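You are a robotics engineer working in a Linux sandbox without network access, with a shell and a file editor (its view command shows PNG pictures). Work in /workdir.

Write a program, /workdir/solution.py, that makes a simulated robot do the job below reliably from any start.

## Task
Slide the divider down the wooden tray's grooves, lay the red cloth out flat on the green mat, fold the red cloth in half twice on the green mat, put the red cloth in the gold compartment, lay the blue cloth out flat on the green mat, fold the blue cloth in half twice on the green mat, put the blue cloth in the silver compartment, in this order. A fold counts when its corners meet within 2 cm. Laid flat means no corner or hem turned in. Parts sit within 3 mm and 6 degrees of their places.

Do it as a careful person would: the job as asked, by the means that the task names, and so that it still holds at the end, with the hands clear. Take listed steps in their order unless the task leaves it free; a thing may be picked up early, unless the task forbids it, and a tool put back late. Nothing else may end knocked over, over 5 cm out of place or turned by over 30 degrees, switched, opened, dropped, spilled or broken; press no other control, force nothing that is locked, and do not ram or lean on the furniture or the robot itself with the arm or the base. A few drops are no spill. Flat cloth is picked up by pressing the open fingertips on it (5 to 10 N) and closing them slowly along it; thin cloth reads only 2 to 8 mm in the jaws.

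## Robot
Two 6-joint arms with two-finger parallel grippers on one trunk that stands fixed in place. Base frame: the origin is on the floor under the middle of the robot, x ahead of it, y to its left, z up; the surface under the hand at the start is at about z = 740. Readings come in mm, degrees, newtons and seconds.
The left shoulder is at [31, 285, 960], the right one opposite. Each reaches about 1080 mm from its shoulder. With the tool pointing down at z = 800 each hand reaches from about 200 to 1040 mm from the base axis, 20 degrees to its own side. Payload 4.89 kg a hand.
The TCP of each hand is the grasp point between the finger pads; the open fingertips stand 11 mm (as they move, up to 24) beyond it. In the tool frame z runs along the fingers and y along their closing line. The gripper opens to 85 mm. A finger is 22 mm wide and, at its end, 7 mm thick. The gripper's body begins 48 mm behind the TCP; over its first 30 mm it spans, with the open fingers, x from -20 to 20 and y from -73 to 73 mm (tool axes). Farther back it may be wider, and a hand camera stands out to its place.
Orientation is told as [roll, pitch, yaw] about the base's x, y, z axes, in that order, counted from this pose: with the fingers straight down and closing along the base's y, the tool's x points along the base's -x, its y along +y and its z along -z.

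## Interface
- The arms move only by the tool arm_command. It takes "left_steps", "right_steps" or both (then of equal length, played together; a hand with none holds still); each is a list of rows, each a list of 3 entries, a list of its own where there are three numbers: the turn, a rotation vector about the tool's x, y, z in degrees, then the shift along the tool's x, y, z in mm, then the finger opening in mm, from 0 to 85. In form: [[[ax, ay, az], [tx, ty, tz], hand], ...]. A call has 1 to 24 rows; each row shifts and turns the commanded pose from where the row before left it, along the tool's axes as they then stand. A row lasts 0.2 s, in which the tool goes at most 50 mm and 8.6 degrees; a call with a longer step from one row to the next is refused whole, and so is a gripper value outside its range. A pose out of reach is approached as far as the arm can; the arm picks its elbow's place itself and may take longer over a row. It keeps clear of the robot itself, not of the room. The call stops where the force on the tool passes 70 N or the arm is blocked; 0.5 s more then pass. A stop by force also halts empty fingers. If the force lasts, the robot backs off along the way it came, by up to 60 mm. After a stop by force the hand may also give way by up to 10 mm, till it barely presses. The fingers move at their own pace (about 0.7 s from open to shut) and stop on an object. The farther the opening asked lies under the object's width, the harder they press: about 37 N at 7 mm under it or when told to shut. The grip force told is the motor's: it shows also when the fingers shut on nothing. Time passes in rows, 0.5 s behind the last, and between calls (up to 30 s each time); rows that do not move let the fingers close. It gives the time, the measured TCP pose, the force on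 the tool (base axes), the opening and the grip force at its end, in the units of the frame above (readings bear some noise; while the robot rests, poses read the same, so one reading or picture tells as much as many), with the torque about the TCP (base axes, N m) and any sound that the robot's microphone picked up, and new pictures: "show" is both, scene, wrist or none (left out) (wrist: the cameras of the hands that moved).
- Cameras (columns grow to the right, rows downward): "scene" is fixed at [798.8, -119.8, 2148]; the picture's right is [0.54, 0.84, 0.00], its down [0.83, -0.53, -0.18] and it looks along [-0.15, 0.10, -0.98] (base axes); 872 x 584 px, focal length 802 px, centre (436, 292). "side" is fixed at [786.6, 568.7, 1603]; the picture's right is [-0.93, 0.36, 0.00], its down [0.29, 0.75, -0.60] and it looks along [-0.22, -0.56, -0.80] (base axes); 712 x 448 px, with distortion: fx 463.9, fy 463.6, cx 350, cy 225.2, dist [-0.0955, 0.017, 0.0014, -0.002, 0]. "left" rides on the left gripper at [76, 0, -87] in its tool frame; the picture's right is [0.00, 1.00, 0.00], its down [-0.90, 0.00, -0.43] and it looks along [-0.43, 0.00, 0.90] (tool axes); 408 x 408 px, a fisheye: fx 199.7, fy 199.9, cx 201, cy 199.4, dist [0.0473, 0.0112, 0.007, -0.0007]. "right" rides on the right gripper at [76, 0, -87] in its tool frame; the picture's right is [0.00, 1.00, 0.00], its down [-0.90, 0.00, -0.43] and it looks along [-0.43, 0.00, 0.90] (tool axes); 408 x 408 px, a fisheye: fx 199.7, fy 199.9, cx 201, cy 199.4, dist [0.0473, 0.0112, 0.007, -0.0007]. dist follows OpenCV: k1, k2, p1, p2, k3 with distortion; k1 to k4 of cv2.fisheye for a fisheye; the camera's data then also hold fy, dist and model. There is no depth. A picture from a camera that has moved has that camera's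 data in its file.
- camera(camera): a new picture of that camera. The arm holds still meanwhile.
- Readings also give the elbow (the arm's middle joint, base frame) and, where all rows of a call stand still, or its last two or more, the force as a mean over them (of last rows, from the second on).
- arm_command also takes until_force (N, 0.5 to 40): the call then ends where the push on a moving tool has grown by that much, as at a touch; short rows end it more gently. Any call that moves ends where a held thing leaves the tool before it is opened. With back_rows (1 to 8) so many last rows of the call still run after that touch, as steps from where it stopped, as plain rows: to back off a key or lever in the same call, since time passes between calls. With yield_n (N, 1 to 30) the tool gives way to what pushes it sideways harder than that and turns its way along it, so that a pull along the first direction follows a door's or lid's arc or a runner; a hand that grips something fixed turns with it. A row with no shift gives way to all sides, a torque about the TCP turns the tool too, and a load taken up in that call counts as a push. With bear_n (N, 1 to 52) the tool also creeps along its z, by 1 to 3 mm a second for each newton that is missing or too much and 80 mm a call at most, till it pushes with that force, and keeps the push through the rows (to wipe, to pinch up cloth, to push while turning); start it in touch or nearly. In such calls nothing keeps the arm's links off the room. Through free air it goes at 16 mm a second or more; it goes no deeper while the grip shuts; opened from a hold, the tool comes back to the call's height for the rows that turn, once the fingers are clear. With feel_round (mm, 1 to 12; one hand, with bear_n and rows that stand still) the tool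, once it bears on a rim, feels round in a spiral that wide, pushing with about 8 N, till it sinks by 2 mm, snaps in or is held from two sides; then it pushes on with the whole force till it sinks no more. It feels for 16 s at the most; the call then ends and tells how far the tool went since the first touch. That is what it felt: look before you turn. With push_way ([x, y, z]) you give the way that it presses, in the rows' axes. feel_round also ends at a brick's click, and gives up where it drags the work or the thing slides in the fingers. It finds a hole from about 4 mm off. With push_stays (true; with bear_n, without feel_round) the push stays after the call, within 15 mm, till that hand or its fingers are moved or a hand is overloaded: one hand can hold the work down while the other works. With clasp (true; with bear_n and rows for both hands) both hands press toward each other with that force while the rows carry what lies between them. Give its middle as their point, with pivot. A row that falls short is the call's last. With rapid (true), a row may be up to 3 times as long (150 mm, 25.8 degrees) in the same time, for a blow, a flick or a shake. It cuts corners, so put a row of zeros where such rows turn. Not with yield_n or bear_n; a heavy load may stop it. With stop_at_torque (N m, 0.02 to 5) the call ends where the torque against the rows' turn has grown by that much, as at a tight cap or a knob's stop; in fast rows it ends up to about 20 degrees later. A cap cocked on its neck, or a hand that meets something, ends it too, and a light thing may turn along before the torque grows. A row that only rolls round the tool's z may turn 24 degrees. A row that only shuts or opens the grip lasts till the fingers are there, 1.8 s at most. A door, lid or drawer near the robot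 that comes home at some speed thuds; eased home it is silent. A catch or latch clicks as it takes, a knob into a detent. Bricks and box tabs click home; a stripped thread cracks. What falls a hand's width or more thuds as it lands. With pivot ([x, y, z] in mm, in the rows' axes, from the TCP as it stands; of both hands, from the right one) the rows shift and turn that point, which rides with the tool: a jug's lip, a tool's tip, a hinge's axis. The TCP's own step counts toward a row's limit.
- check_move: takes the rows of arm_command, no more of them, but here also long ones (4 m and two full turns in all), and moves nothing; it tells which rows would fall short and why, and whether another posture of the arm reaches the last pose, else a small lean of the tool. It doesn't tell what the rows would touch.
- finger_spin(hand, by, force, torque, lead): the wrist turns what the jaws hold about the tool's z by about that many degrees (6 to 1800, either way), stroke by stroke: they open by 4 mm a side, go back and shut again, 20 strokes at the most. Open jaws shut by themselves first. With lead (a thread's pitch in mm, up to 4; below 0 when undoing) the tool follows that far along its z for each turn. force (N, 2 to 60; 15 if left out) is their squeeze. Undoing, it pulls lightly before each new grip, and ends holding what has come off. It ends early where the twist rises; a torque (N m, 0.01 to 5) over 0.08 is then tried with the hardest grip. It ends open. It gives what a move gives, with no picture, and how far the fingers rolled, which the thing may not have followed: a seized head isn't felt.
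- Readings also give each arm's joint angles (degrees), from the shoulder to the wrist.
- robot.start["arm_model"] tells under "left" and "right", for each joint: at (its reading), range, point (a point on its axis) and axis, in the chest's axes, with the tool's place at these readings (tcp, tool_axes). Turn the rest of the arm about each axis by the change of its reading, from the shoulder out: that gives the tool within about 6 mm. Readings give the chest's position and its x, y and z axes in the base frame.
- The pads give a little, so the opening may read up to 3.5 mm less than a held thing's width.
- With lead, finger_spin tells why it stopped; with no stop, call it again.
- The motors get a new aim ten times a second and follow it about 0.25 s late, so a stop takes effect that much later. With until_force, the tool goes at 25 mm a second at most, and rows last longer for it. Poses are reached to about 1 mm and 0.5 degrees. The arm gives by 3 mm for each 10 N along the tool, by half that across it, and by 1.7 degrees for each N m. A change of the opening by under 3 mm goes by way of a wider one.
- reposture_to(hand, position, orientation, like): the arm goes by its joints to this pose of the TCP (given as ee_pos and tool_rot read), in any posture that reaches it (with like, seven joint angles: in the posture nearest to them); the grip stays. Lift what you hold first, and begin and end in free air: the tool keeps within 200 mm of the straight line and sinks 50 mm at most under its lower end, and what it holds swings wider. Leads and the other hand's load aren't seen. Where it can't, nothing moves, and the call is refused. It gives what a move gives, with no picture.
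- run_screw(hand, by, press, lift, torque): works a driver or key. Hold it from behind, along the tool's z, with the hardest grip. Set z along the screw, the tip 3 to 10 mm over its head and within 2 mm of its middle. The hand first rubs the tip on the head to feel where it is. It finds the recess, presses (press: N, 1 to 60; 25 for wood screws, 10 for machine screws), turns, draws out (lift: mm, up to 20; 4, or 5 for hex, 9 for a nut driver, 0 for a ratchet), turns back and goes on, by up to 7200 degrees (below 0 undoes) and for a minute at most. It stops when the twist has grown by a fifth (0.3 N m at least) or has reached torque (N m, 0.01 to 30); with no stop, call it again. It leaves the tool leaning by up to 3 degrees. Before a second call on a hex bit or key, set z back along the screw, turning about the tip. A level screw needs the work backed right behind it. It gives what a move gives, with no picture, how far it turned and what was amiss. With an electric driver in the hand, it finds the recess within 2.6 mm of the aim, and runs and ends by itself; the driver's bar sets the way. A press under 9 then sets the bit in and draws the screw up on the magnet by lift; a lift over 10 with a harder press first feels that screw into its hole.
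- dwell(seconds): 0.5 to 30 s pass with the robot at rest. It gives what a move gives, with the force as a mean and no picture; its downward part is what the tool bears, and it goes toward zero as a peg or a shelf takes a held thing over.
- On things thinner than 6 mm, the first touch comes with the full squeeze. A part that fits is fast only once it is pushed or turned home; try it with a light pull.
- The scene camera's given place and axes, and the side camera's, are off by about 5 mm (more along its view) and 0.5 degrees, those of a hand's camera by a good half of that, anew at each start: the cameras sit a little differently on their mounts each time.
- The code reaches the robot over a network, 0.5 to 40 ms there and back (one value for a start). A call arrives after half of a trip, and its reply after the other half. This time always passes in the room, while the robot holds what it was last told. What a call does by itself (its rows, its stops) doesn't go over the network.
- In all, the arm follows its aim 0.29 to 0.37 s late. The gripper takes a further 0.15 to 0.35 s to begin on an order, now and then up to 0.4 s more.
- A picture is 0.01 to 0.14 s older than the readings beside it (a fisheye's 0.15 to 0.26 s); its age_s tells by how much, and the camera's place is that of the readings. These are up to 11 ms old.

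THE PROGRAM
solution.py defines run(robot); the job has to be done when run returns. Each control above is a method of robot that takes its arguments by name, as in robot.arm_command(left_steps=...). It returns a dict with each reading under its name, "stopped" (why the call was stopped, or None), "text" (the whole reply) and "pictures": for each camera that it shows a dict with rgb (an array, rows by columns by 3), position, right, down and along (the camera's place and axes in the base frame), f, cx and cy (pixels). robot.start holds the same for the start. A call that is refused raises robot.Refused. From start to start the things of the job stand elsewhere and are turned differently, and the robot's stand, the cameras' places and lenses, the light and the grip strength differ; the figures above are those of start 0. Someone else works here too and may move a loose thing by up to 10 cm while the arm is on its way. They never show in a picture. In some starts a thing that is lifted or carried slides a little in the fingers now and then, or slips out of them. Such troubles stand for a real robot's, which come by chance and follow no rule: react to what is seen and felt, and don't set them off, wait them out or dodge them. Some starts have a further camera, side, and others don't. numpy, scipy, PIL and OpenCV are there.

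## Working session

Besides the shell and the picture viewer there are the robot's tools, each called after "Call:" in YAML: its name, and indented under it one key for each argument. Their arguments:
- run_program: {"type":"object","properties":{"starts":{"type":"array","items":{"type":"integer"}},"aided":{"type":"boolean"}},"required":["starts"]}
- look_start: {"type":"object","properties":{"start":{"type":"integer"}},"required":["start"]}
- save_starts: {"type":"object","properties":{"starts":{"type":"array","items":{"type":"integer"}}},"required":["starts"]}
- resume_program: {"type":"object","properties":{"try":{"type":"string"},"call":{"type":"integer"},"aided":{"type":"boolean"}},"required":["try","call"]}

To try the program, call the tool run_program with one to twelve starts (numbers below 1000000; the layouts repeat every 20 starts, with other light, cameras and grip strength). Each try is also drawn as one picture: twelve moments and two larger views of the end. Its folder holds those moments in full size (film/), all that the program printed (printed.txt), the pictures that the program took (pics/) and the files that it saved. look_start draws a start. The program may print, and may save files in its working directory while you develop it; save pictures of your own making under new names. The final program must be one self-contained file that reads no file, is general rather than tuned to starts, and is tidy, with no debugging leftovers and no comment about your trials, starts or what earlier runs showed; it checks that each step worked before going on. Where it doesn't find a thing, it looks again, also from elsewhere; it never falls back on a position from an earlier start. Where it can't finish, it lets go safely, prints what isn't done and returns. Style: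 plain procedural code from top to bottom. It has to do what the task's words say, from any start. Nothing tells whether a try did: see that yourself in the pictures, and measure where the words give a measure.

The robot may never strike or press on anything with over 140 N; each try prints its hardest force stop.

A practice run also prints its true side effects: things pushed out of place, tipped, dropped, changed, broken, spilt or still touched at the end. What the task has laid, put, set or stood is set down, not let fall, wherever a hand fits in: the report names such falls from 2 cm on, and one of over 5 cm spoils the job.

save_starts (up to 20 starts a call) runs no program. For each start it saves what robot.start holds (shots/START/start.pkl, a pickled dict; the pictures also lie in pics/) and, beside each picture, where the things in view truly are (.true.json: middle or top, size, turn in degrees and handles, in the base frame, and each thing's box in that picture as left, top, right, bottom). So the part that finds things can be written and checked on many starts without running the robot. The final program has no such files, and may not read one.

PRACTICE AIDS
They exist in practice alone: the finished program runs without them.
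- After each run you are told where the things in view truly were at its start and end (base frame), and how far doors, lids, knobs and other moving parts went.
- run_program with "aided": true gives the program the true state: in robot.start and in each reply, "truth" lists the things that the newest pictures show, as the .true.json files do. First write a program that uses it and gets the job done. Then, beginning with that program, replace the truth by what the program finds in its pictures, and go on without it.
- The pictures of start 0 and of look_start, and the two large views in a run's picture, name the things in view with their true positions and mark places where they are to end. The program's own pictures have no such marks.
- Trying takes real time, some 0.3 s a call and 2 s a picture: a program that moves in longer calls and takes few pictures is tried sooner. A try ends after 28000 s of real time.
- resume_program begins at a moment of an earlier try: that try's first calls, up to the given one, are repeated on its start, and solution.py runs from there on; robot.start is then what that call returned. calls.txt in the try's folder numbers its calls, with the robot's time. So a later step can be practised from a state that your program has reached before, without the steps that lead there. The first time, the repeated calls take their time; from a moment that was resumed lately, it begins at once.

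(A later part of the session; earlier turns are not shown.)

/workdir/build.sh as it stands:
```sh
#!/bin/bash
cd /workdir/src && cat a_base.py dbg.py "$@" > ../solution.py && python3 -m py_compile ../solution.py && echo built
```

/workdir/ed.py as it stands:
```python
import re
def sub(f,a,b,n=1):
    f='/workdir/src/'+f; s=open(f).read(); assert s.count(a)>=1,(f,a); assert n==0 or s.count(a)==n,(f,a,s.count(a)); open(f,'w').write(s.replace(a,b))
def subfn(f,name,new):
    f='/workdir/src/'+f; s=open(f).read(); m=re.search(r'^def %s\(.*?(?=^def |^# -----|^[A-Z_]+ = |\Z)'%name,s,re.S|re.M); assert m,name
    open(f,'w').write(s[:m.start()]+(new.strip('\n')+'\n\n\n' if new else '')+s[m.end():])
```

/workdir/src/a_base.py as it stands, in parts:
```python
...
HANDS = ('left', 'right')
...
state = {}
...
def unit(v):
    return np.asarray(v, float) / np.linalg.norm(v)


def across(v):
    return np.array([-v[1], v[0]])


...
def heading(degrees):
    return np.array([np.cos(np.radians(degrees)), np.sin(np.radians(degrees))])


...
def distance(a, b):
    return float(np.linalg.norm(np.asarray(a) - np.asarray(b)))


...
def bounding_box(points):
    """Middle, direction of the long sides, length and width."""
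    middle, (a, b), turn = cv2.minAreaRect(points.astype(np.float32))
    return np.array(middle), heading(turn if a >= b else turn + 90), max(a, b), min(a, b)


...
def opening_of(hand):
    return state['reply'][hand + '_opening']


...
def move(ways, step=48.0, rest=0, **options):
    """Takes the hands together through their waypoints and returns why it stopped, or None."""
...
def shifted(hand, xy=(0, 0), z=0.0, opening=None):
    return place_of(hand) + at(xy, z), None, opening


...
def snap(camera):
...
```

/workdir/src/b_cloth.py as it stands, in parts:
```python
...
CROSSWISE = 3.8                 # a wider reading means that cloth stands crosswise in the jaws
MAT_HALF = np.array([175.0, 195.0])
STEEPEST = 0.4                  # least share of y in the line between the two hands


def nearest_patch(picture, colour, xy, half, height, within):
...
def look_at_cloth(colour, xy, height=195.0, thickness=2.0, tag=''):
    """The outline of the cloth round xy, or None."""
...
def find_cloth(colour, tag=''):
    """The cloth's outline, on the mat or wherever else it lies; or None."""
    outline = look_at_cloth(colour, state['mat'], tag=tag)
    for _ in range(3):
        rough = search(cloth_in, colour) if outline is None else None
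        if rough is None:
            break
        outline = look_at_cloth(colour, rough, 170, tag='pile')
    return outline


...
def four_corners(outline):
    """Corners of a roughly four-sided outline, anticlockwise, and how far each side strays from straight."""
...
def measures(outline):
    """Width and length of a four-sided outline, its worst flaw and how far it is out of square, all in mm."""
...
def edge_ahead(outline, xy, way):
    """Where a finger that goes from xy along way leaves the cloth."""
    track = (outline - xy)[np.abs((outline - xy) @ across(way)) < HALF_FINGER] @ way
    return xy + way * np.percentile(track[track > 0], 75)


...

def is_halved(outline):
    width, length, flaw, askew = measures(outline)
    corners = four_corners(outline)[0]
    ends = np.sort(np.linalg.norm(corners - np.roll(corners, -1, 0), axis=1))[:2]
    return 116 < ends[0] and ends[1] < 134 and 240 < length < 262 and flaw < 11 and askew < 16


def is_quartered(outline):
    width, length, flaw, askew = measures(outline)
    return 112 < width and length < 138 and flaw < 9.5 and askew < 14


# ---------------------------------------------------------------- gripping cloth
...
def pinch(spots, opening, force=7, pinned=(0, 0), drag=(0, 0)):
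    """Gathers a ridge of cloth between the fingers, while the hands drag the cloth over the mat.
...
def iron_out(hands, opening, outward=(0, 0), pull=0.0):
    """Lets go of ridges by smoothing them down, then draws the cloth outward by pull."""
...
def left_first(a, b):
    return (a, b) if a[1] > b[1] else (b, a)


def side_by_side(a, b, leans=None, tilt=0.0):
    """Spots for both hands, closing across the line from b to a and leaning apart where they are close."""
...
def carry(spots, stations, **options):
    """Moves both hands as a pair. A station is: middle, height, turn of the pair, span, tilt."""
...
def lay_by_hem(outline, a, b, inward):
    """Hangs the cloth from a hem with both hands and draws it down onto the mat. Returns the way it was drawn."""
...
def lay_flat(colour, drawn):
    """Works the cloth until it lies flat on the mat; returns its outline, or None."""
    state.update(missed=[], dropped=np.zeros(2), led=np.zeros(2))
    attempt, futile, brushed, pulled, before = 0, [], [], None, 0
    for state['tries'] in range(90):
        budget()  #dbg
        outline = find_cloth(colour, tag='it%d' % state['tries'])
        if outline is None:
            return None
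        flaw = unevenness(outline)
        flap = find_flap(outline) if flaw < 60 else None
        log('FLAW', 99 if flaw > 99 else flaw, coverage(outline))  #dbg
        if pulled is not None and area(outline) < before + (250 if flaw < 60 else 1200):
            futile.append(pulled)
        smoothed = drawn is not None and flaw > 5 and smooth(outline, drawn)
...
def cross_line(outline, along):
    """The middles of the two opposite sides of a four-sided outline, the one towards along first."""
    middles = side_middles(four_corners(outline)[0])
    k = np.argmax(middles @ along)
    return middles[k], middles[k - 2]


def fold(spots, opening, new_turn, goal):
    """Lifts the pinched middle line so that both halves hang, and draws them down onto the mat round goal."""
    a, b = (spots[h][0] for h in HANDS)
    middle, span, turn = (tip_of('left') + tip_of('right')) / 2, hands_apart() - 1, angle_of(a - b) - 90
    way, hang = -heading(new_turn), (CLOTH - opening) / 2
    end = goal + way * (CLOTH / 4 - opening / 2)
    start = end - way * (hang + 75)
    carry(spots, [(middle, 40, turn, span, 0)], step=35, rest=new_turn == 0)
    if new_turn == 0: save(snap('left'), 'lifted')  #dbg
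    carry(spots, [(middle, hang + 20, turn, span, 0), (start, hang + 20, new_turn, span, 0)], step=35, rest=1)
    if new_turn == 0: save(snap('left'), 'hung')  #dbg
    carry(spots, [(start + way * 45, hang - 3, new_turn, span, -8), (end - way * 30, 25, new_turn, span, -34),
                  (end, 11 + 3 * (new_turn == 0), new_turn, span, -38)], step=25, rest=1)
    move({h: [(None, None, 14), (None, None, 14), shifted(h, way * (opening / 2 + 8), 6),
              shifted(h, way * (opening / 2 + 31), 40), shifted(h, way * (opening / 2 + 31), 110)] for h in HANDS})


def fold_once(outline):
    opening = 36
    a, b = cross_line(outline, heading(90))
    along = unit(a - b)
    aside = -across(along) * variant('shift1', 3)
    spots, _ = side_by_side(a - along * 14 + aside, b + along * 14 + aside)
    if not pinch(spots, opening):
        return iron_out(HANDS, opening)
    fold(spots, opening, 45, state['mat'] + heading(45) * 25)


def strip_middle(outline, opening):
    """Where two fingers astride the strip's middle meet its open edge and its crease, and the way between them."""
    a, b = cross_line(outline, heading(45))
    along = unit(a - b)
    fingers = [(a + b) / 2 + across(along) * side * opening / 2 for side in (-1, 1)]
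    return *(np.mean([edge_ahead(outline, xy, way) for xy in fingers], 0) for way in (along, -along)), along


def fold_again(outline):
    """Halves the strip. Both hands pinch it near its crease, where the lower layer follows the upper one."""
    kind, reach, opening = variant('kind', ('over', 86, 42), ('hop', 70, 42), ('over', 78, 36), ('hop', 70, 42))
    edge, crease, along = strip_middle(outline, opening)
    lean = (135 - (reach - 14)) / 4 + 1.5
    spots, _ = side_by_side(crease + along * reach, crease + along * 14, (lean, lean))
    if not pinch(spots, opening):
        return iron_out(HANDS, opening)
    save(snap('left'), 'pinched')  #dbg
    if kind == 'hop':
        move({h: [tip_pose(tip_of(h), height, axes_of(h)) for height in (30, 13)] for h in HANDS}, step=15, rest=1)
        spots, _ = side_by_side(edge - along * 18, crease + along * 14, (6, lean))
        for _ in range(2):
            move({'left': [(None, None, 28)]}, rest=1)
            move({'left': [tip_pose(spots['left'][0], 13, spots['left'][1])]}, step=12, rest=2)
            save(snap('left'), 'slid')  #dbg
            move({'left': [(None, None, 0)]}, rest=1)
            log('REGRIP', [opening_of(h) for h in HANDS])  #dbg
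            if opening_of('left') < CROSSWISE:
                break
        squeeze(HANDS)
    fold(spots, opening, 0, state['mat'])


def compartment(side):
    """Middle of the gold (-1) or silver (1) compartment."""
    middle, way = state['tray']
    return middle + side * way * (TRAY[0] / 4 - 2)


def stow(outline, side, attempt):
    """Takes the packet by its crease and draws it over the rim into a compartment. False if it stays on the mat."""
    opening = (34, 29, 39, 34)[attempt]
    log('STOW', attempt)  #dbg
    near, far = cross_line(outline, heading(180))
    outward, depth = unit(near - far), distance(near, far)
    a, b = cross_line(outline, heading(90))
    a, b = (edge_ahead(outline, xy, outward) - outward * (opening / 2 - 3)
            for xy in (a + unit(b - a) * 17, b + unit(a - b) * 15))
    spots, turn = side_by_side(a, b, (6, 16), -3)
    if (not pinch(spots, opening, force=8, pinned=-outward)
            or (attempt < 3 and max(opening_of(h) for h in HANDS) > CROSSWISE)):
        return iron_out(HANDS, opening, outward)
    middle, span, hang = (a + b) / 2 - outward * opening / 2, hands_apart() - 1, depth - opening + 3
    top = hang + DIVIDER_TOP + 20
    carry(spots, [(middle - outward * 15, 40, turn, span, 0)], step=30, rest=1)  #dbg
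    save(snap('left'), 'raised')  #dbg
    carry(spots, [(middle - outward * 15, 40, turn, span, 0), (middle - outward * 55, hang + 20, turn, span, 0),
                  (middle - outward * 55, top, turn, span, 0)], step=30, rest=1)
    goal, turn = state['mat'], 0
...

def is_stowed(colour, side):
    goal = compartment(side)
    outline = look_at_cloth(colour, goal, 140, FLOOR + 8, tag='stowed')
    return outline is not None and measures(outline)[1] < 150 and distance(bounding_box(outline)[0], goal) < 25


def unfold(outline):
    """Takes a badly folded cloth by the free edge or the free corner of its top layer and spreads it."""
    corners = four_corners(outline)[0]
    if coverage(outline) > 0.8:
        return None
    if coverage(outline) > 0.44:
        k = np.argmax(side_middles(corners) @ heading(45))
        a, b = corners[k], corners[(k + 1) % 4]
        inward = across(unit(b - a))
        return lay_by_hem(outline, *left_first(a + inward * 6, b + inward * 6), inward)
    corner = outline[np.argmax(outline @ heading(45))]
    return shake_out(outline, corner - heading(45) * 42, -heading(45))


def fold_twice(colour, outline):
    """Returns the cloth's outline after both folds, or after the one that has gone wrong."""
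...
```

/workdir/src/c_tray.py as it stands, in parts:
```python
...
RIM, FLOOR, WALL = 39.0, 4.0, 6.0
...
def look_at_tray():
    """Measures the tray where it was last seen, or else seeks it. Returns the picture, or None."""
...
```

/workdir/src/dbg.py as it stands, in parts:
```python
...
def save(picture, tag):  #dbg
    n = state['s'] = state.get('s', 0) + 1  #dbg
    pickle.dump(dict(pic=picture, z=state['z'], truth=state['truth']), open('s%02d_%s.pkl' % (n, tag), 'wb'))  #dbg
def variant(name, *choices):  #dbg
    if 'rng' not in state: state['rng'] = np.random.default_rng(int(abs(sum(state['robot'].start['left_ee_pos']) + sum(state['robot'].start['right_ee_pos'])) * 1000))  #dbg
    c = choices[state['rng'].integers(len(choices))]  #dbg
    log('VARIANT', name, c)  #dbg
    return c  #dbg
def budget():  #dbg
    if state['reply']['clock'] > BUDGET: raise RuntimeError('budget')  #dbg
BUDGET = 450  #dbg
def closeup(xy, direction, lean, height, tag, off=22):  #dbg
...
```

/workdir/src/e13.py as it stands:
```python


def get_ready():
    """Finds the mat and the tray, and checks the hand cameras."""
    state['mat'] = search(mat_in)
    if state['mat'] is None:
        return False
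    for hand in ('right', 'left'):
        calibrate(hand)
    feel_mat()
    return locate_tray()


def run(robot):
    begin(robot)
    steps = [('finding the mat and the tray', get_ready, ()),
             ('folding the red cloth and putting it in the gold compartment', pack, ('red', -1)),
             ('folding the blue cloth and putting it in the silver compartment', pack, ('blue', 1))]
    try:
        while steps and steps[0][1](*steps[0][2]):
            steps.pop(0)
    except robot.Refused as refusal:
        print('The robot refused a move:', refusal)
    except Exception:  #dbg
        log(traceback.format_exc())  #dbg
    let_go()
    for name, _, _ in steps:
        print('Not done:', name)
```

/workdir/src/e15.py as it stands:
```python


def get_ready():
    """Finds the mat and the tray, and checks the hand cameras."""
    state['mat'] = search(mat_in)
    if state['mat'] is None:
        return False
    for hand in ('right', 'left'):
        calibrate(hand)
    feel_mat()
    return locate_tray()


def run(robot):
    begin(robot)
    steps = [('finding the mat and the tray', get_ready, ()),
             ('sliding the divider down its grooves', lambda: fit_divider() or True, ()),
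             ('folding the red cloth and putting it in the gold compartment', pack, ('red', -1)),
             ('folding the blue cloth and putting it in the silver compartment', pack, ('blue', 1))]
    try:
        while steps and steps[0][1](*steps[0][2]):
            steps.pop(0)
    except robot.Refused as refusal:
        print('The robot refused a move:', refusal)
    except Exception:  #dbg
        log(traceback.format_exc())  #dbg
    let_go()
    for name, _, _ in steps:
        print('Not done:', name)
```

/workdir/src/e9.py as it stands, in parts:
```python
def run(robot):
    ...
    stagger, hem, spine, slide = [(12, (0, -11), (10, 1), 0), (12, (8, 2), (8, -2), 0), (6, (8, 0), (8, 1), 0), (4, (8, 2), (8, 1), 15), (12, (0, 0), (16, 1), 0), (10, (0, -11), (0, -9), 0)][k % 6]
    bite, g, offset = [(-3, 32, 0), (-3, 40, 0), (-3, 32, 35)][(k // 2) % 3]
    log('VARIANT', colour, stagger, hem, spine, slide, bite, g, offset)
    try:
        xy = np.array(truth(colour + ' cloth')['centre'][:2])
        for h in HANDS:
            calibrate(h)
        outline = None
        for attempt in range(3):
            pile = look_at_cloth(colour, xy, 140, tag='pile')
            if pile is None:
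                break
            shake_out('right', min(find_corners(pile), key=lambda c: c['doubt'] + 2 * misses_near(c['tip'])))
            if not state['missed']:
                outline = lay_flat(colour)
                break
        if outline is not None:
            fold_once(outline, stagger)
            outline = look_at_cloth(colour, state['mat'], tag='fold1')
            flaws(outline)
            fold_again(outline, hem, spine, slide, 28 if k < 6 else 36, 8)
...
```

```bash
cd /workdir; cat fo.py; python3 fo.py '026_*' | cut -c1-220 | head -90
```

```text
import sys,glob,re
for d in sorted(glob.glob('runs/'+sys.argv[1]),key=lambda d:int(d.split('start')[1].split('_')[0])):
    L=open(d+'/log.txt').read().splitlines(); on=False; out=''
    for i,l in enumerate(L):
        w=l.split()
        if len(w)<2: continue
        if w[1]=='VARIANT' and w[2]=='shift1': on=True; out+='\n  t%s'%w[0]
        if w[1]=='LOOK' and w[3].startswith('it'): on=False
        if not on: continue
        if w[1]=='VARIANT' and w[2] not in('shift1','opening3'): out+=' %s=%s'%(w[2],''.join(w[3:]))
        if w[1]=='REGRIP': out+=' R'+''.join(w[2:])
        if w[1]=='PINCH': out+=' P'+l.split('PINCH')[1].split('] [')[0]+']'
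        if 'EXTRA' in l: out+=' !'+l.split('EXTRA')[1][:60]
        if w[1]=='LOOK':
            m=next((x for x in L[i+1:i+5] if 'MEASURES' in x),'')
            mm=re.search(r'MEASURES (\S+) (\S+) stray (\[.*?\]) blunt (\[.*?\]) askew (\S+)',m)
            if w[3]!='again': out+=' <%s:%s'%(w[3],w[2])+(' %sx%s s%.0f b%.0f a%.0f'%(mm[1],mm[2],max(eval(mm[3])),max(eval(mm[4])),float(mm[5])) if mm else '')+'>'
    print(d[5:],out)
026_start12 
  t118.9 P [2.1, 1.9] <once:7 123.3x254.1 s3 b5 a1> kind=['hop',70,42] P [8.4, 2.1] R[2.9,2.1] <after:8 123.2x147.6 s18 b20 a14> P [2.3, 2.4] <stowed:10 131.6x137.3 s24 b25 a41>
026_start13 
  t156.3 P [2.0, 2.0] <once:8 126.7x254.8 s2 b3 a4> kind=['over',86,42] P [1.9, 1.5] <after:9 129.1x139.6 s21 b19 a17> P [3.3, 2.6] <stowed:11 128.6x136.9 s17 b16 a14>
026_start14 
026_start15 
  t336.4 P [1.5, 2.0] <once:20 126.3x254.4 s4 b5 a2> kind=['hop',70,42] P [2.5, 2.2] R[8.9,2.2] R[8.3,2.2] <after:21 130.6x148.3 s20 b20 a19> P [2.6, 2.1] <stowed:23 122.6x147.8 s27 b28 a28>
026_start16 
  t104.5 P [2.1, 1.7] <once:6 123.3x254.3 s4 b1 a3> kind=['hop',70,42] P [2.1, 1.9] R[2.6,1.9] <after:7 130.6x136.5 s10 b16 a4> P [2.7, 2.2] <stowed:9 127.1x128.1 s9 b10 a1>
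  t443.9 P [1.7, 1.2] <once:21 125.8x257.6 s3 b5 a4> kind=['hop',70,42] P [2.1, 2.3] R[2.0,2.3] <after:22 135.1x135.9 s13 b14 a12> P [2.1, 1.7] <stowed:24 131.3x131.9 s9 b12 a17>
026_start17 
  t264.5 P [2.3, 2.3] <once:13 127.1x262.5 s8 b11 a13> P [1.8, 1.8]
  t343.3 P [2.0, 2.0] <once:17 124.2x258.6 s2 b3 a1> kind=['over',86,42] P [1.9, 1.6] <after:18 123.9x133.0 s7 b12 a3> P [2.4, 2.2] <stowed:20 117.7x147.4 s14 b18 a2>
026_start18 
  t246.2 P [1.9, 2.2] <once:14 125.4x256.0 s2 b2 a1> kind=['hop',70,42] P [2.6, 1.6] R[2.9,1.6] <after:15 134.9x136.7 s13 b13 a5> P [2.9, 2.3] <stowed:17 123.9x132.9 s13 b12 a10>
026_start19 
  t170.6 P [1.4, 1.7] <once:9 124.3x255.0 s3 b4 a4> kind=['hop',70,42] P [1.8, 1.9] R[2.8,1.9] <after:10 128.8x143.2 s7 b8 a8> P [2.9, 2.2] <stowed:12 125.4x132.5 s12 b9 a7>
026_start20 
  t113.0 P [1.8, 1.8] <once:6 125.7x254.6 s2 b2 a4> kind=['hop',70,42] P [2.0, 2.5] R[2.7,2.0] <after:7 138.2x139.5 s20 b20 a18> P [1.8, 8.5] P [2.1, 6.9] P [1.8, 6.7] P [1.8, 2.6] <stowed:12 135.3x152.9 s18 b39 a79>
026_start21 
  t187.0 P [1.4, 1.8] <once:9 124.4x254.7 s2 b4 a3> kind=['over',78,36] P [3.2, 1.8] <after:10 127.3x129.7 s3 b3 a6> P [3.3, 2.9] <stowed:12 125.0x126.0 s4 b5 a3>
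026_start22 
  t131.8 P [2.3, 1.8] <once:6 133.3x256.6 s4 b7 a2> P [1.5, 2.5]
  t303.5 P [2.2, 2.1] <once:13 136.2x255.0 s3 b4 a3> P [1.5, 2.2]
026_start23 
  t215.0 P [1.9, 2.0] <once:11 128.1x258.7 s8 b9 a7> kind=['over',78,36] P [1.2, 1.5] <after:12 142.8x149.9 s20 b39 a85> P [2.0, 2.0] <stowed:14 128.1x145.5 s25 b36 a65>
```

```bash
cd /workdir; cat > dev/e027.py <<'EOF'
from ed import sub, subfn
f='b_cloth.py'
subfn(f,'is_halved','''
def is_halved(outline):
    _, length, flaw, askew = measures(outline)
    corners = four_corners(outline)[0]
    narrow, wide = np.sort(np.linalg.norm(corners - np.roll(corners, -1, 0), axis=1))[:2]
    return 116 < narrow and wide < min(130.5, narrow + 8) and 240 < length < 262 and flaw < 10 and askew < 14
''')
subfn(f,'is_quartered','''
def is_quartered(outline):
    width, length, flaw, askew = measures(outline)
    return 114 < width and length < 134 and width + length < 262 and flaw < 10.5 and askew < 14
''')
sub(f,'''    carry(spots, [(start + way * 45, hang - 3, new_turn, span, -8), (end - way * 30, 25, new_turn, span, -34),
                  (end, 11 + 3 * (new_turn == 0), new_turn, span, -38)], step=25, rest=1)
    move({h: [(None, None, 14), (None, None, 14), shifted(h, way * (opening / 2 + 8), 6),
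              shifted(h, way * (opening / 2 + 31), 40), shifted(h, way * (opening / 2 + 31), 110)] for h in HANDS})
''','''    height, gap, rise = variant('release', (11 + 3 * (new_turn == 0), 14, 6), (18 + 2 * (new_turn == 0), 26, 18))
    carry(spots, [(start + way * 45, hang - 3, new_turn, span, -8), (end - way * 30, 25 + (rise > 6) * 5, new_turn, span, -34),
                  (end, height, new_turn, span, -38)], step=25, rest=1)
    save(snap('left'), 'landed')  #dbg
    move({h: [(None, None, gap), (None, None, gap), shifted(h, way * (opening / 2 + 8), rise),
              shifted(h, way * (opening / 2 + 31), rise + 34), shifted(h, way * (opening / 2 + 31), 110)] for h in HANDS})
''')
sub(f,"variant('shift1', 3)","variant('shift1', 0)")
subfn(f,'fold_again','''
def fold_again(outline, attempt):
    """Halves the strip. Both hands pinch it near its crease, where the lower layer follows the upper one."""
    reach, opening, force = variant('kind', (72, 42, 7), (72, 42, 4.5), (79, 38, 7))
    crease, along = strip_middle(outline, opening)
    lean = (135 - (reach - 14)) / 4 + 1.5
    spots, _ = side_by_side(crease + along * reach, crease + along * 14, (lean, lean))
    if not pinch(spots, opening, force):
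        return iron_out(HANDS, opening)
    save(snap('left'), 'pinched')  #dbg
    if attempt < 2 and (max(opening_of(h) for h in HANDS) > CROSSWISE or opening_of('left') < 1.6):
        return iron_out(HANDS, opening)
    fold(spots, opening, 0, state['mat'])
''')
subfn(f,'strip_middle','''
def strip_middle(outline, opening):
    """Where two fingers astride the strip's middle meet its crease, and the way from there to its open edge."""
    a, b = cross_line(outline, heading(45))
    along = unit(a - b)
    fingers = [(a + b) / 2 + across(along) * side * opening / 2 for side in (-1, 1)]
    return np.mean([edge_ahead(outline, xy, -along) for xy in fingers], 0), along
''')
sub(f,'''    for _ in range(3):
        if outline is None or not is_halved(outline):
            break
        fold_again(outline)
''','''    for attempt in range(3):
        if outline is None or not is_halved(outline):
            break
        fold_again(outline, attempt)
''')
subfn(f,'is_stowed','''
def is_stowed(colour, side):
    goal = compartment(side)
    outline = look_at_cloth(colour, goal, 140, FLOOR + 8, tag='stowed')
    return outline is not None and is_quartered(outline) and distance(bounding_box(outline)[0], goal) < 25
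''')
sub(f,'''        inward = across(unit(b - a))
        return lay_by_hem(outline, *left_first(a + inward * 6, b + inward * 6), inward)
''','''        inward = across(unit(b - a))
        a, b = (xy + inward * np.clip(2 * distance(xy, behind) - 244, 4, 30)
                for xy, behind in ((a, corners[k - 1]), (b, corners[k - 2])))
        return lay_by_hem(outline, *left_first(a, b), inward)
''')
subfn(f,'pack','''
def put_away(colour, outline, side):
    """Stows a well folded cloth. Returns the outline that it has afterwards, or None if it has left the mat."""
    for attempt in range(3):
        if outline is None or not is_quartered(outline):
            break
        if not look_at_tray() or stow(outline, side, attempt):
            return None
        outline = look_at_cloth(colour, outline.mean(0), 140, 8, tag='again')
    return outline


def pack(colour, side):
    """Lays a cloth flat, folds it twice and puts it away; starts afresh whenever a step has gone wrong."""
    drawn = None
    while (outline := lay_flat(colour, drawn)) is not None:
        outline = put_away(colour, fold_twice(colour, outline), side)
        if outline is None and is_stowed(colour, side):
            return True
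        drawn = None if outline is None else unfold(outline)
    return False
''')
sub(f,"opening = (34, 29, 39, 34)[attempt]","opening = (34, 29, 39)[attempt]")
sub(f,"(attempt < 3 and max(opening_of(h) for h in HANDS) > CROSSWISE)","(attempt < 2 and max(opening_of(h) for h in HANDS) > CROSSWISE)")
sub(f,'''    state.update(missed=[], dropped=np.zeros(2), led=np.zeros(2))
    attempt, futile, brushed, pulled, before = 0, [], [], None, 0
    for state['tries'] in range(90):
        budget()  #dbg
''','''    state.update(missed=[], dropped=np.zeros(2), led=np.zeros(2), tries=-1)
    attempt, futile, brushed, pulled, before = 0, [], [], None, 0
    while state['reply']['clock'] < PATIENCE:
        budget()  #dbg
        state['tries'] = (state['tries'] + 1) % 40
''')
sub(f,"STEEPEST = 0.4                  # least share of y in the line between the two hands\n","STEEPEST = 0.4                  # least share of y in the line between the two hands\nPATIENCE = 3300.0               # seconds after which a cloth is not laid out anew\n")
sub('dbg.py','BUDGET = 450','BUDGET = 950')
EOF
python3 - <<'EOF'
import sys; sys.path.insert(0,'/workdir'); exec(open('/workdir/dev/e027.py').read())
EOF
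./build.sh c_tray.py b_cloth.py e13.py; R=runs/016_start6; SIDE=1 python3 mock.py 0 $R/v01.pkl $R/v02.pkl $R/v07.pkl $R/v08.pkl $R/v09.pkl $R/v10.pkl $R/v11.pkl | grep -v ' move ' | cut -c1-200 | head -60; cat mock.py | head -80
```

```text
built
Not done: folding the red cloth and putting it in the gold compartment
Not done: folding the blue cloth and putting it in the silver compartment
   2.1 SEARCH mat_in left 0 [614.5, 13.0]
   5.0 MOUNT right [0.0, 0.0, 0.0]
   7.9 MOUNT left [0.0, 0.0, 0.0]
  13.1 MAT Z 740.6
  16.1 TRAY SCORE 0.9959999918937683
  16.1 SEARCH tray_in left 0 [[616.0, 330.0], [1.0, 0.0]]
  19.2 TRAY [613.4, 330.5] 0.105 [346.3, 175.1]
  19.2 LABELS [5.2, 4.2]
  22.1 LOOK 1 it0 top 800.0
  25.0 SEARCH cloth_in left 0 [551.1, -291.3]
  27.9 LOOK 2 pile area 12686.3 box [139.6, 136.4] mid [543.8, -292.2] top 800.0
  27.9 FLAW 99 0.197
  27.9 HEM None
  27.9 SHAKE [573.2, -238.2] 0
  32.7 MOMENT [[[0, 0, 0], [0, 0, 7]]]
  34.8 PINCH [1.8] [40]
  51.2 LOOK 3 it1 area 63664.7 box [257.6, 255.0] mid [599.9, 24.2] top 800.0
  51.2 UNEVEN stray [1.1, 1.2, 2.5, 3.5] short [-4.9, -0.6, -1.6, -2.4, -4.3, 1.8, -1.6, -0.9, -0.3, -1.3, 1.4]
  51.2 DENT 2.5 [0.4, 1.2, 2.7, 3.2]
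  51.2 FLAW 4.6 0.987
  51.2 VARIANT shift1 0
  56.3 MOMENT [[[0, 0, 0], [0, 0, 7]], [[0, 0, 0], [0, 0, 7]]]
  58.6 PINCH [1.8, 1.8] [40, 40]
  62.4 VARIANT release [18, 26, 18]
  71.3 LOOK 4 once area 32901.9 box [267.8, 131.5] mid [614.2, 21.9] top 800.0
  71.3 MEASURES 126.5 260.3 stray [3.2, 1.0, 0.8, 7.8] blunt [0.2, 0.6, 1.4, 9.1] askew 3.3 sides [256.7, 123.9, 264.0, 129.3]
  71.3 VARIANT kind [79, 38, 7]
  76.4 MOMENT [[[0, 0, 0], [0, 0, 7]], [[0, 0, 0], [0, 0, 7]]]
  78.7 PINCH [1.8, 1.8] [40, 40]
  82.3 VARIANT release [20, 26, 18]
  90.4 LOOK 5 after area 16694.6 box [134.5, 130.9] mid [623.0, 12.1] top 800.0
  90.4 MEASURES 128.1 130.6 stray [6.3, 1.4, 0.5, 2.0] blunt [2.8, 7.1, 1.1, 3.3] askew 3.5 sides [131.2, 128.9, 130.1, 127.3]
  91.7 LOOK 6 again area 16233.4 box [132.7, 129.3] mid [623.0, 12.5] top 800.0
  91.7 MEASURES 126.1 128.9 stray [5.8, 1.9, 0.8, 1.6] blunt [2.2, 6.8, 0.7, 2.9] askew 4.7 sides [129.8, 127.2, 128.0, 125.0]
  94.6 TRAY [613.2, 330.4] 0.117 [345.9, 174.7]
  94.6 STOW 0
  99.3 MOMENT [[[0, 0, 0], [0, 0, 7]], [[0, 0, 0], [0, 0, 7]]]
 101.4 PINCH [1.8, 1.8] [40, 40]
 119.1 LOOK 7 stowed top 800.0
 122.0 LOOK 8 it0 top 800.0
 124.9 SEARCH cloth_in left 0 [551.1, -291.3]
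 127.8 LOOK 9 pile area 11914.2 box [143.3, 124.8] mid [544.1, -296.7] top 800.0
 127.8 FLAW 99 0.185
 127.8 HEM None
 127.8 SHAKE [567.4, -238.6] 1.7000000476837158
 132.2 MOMENT [[[0, 0, 0], [0, 0, 7]]]
 134.3 PINCH [1.8] [40]
 149.9 LOOK 10 it1 top 800.0
 152.8 SEARCH cloth_in left 0 [551.1, -291.3]
 155.7 LOOK 11 pile area 11914.2 box [143.3, 124.8] mid [544.1, -296.7] top 800.0
 155.7 FLAW 99 0.185
 155.7 HEM None
 155.7 SHAKE [567.4, -238.6] 1.7000000476837158
 160.1 MOMENT [[[0, 0, 0], [0, 0, 7]]]
 162.2 PINCH [1.8] [40]
 177.8 LOOK 12 it2 top 800.0
 180.7 SEARCH cloth_in left 0 [551.1, -291.3]
 183.6 LOOK 13 pile area 11914.2 box [143.3, 124.8] mid [544.1, -296.7] top 800.0
"""Kinematic stand-in: catches coding errors only. usage: mock.py start pkl..."""
import sys,os,pickle,json,glob,numpy as np,inspect,importlib.util,shutil
from scipy.spatial.transform import Rotation as Rot
F=np.diag([-1.,1,-1])
from reach import margin
class Refused(Exception): pass
class Robot:
    Refused=Refused
    def __init__(s,k,files):
        s.start=pickle.load(open(f'/workdir/shots/{k}/start.pkl','rb')); s.files=files; s.t=0
        j=json.load(open(glob.glob(f'/workdir/shots/{k}/pics/*scene.true.json')[0]))
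        s.start['truth']=j if isinstance(j,list) else j.get('things',j)
        s.p={h:np.array(s.start[h+'_ee_pos']) for h in('left','right')}; s.R={h:F.copy() for h in s.p}; s.g={h:85. for h in s.p}; s.last=s.start['pictures']['left']
    def reply(s):
        r=dict(clock=s.t,stopped=None,text='',pictures={})
        for h in s.p:
            r.update({h+'_ee_pos':s.p[h].tolist(),h+'_tool_rot':Rot.from_matrix(s.R[h]@F).as_euler('xyz',degrees=True).tolist(),h+'_opening':max(s.g[h],1.8),h+'_gripper_force':40.,h+'_wrist_force':[0,0,7],h+'_moment':[0,0,0]})
        return r
    def arm_command(s,left_steps=None,right_steps=None,**kw):
        assert not(left_steps and right_steps) or len(left_steps)==len(right_steps)
        for h,rows in(('left',left_steps),('right',right_steps)):
            assert rows is None or 0<len(rows)<=24
            for w,t,g in rows or []:
                k=3 if kw.get('rapid') else 1
                assert np.linalg.norm(w)<=8.6*k and np.linalg.norm(t)<=50*k and 0<=g<=85,(w,t,g)
                json.dumps([w,t,g,kw])
                s.p[h]=s.p[h]+s.R[h]@t; s.R[h]=s.R[h]@Rot.from_rotvec(np.radians(w)).as_matrix(); s.g[h]=g
                if margin(h,s.p[h],s.R[h])<12: print('REACH',h,s.p[h].round(),round(margin(h,s.p[h],s.R[h])),inspect.stack()[2].function,inspect.stack()[3].function)
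                if s.p[h][2]<755 and 'until_force' not in kw: print('LOW',h,s.p[h])
        s.t+=.2*len(left_steps or right_steps)+.5
        names=[f.function for f in inspect.stack()[:4]]
        r=s.reply()
        if 'feel_mat' in names and 'until_force' in kw: s.p['left'][2]=763.5; r=s.reply(); r['stopped']='force'
        if kw.get('until_force')==12: s.p['left'][2]+=6; r=s.reply(); r['stopped']='force'
        return r
    def check_move(s,**kw): return dict(text='all rows can be reached',stopped=None)
    def dwell(s,seconds): return s.reply()
    def camera(s,camera):
        s.start["x"]=0
        names=[f.function for f in inspect.stack()[:6]]
        if camera in('scene','side'): return dict(pictures={camera:s.start['pictures'][camera]},text='',stopped=None)
        if any(n.startswith('look_at_cloth') for n in names) and s.files: s.last=pickle.load(open(s.files.pop(0),'rb'))['pic']
        else:
            for n,f in (('search','s01_search_mat_in'),('look_at_tray','s03_tray'),('pick_divider','s07_divider'),('insert_divider','s08_hover'),('divider_seated','s09_final')):
                if n in names: s.last=pickle.load(open(f'/workdir/runs/011_start0/{f}.pkl','rb'))['pic']; break
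        return dict(pictures={camera:dict(s.last)},text='',stopped=None)
files=[os.path.abspath(f) for f in sys.argv[2:]]
shutil.rmtree('/tmp/mock',ignore_errors=True); os.makedirs('/tmp/mock'); os.chdir('/tmp/mock')
spec=importlib.util.spec_from_file_location('sol','/workdir/solution.py'); m=importlib.util.module_from_spec(spec); spec.loader.exec_module(m)
pk=m.pack; m.pack=lambda c,sd: pk(os.environ.get('COLOUR',c),int(os.environ.get('SIDE',sd)))
m.mount_error=lambda p:np.zeros(3)
m.run(Robot(int(sys.argv[1]),files))
if os.path.exists('log.txt'): print(''.join(l[:170].rstrip()+'\n' for l in open('log.txt') if ' move ' not in l))
```

```bash
cd /workdir; ./build.sh c_tray.py b_cloth.py e15.py; cp src/b_cloth.py src/b_cloth_027.py
```

```text
built
```

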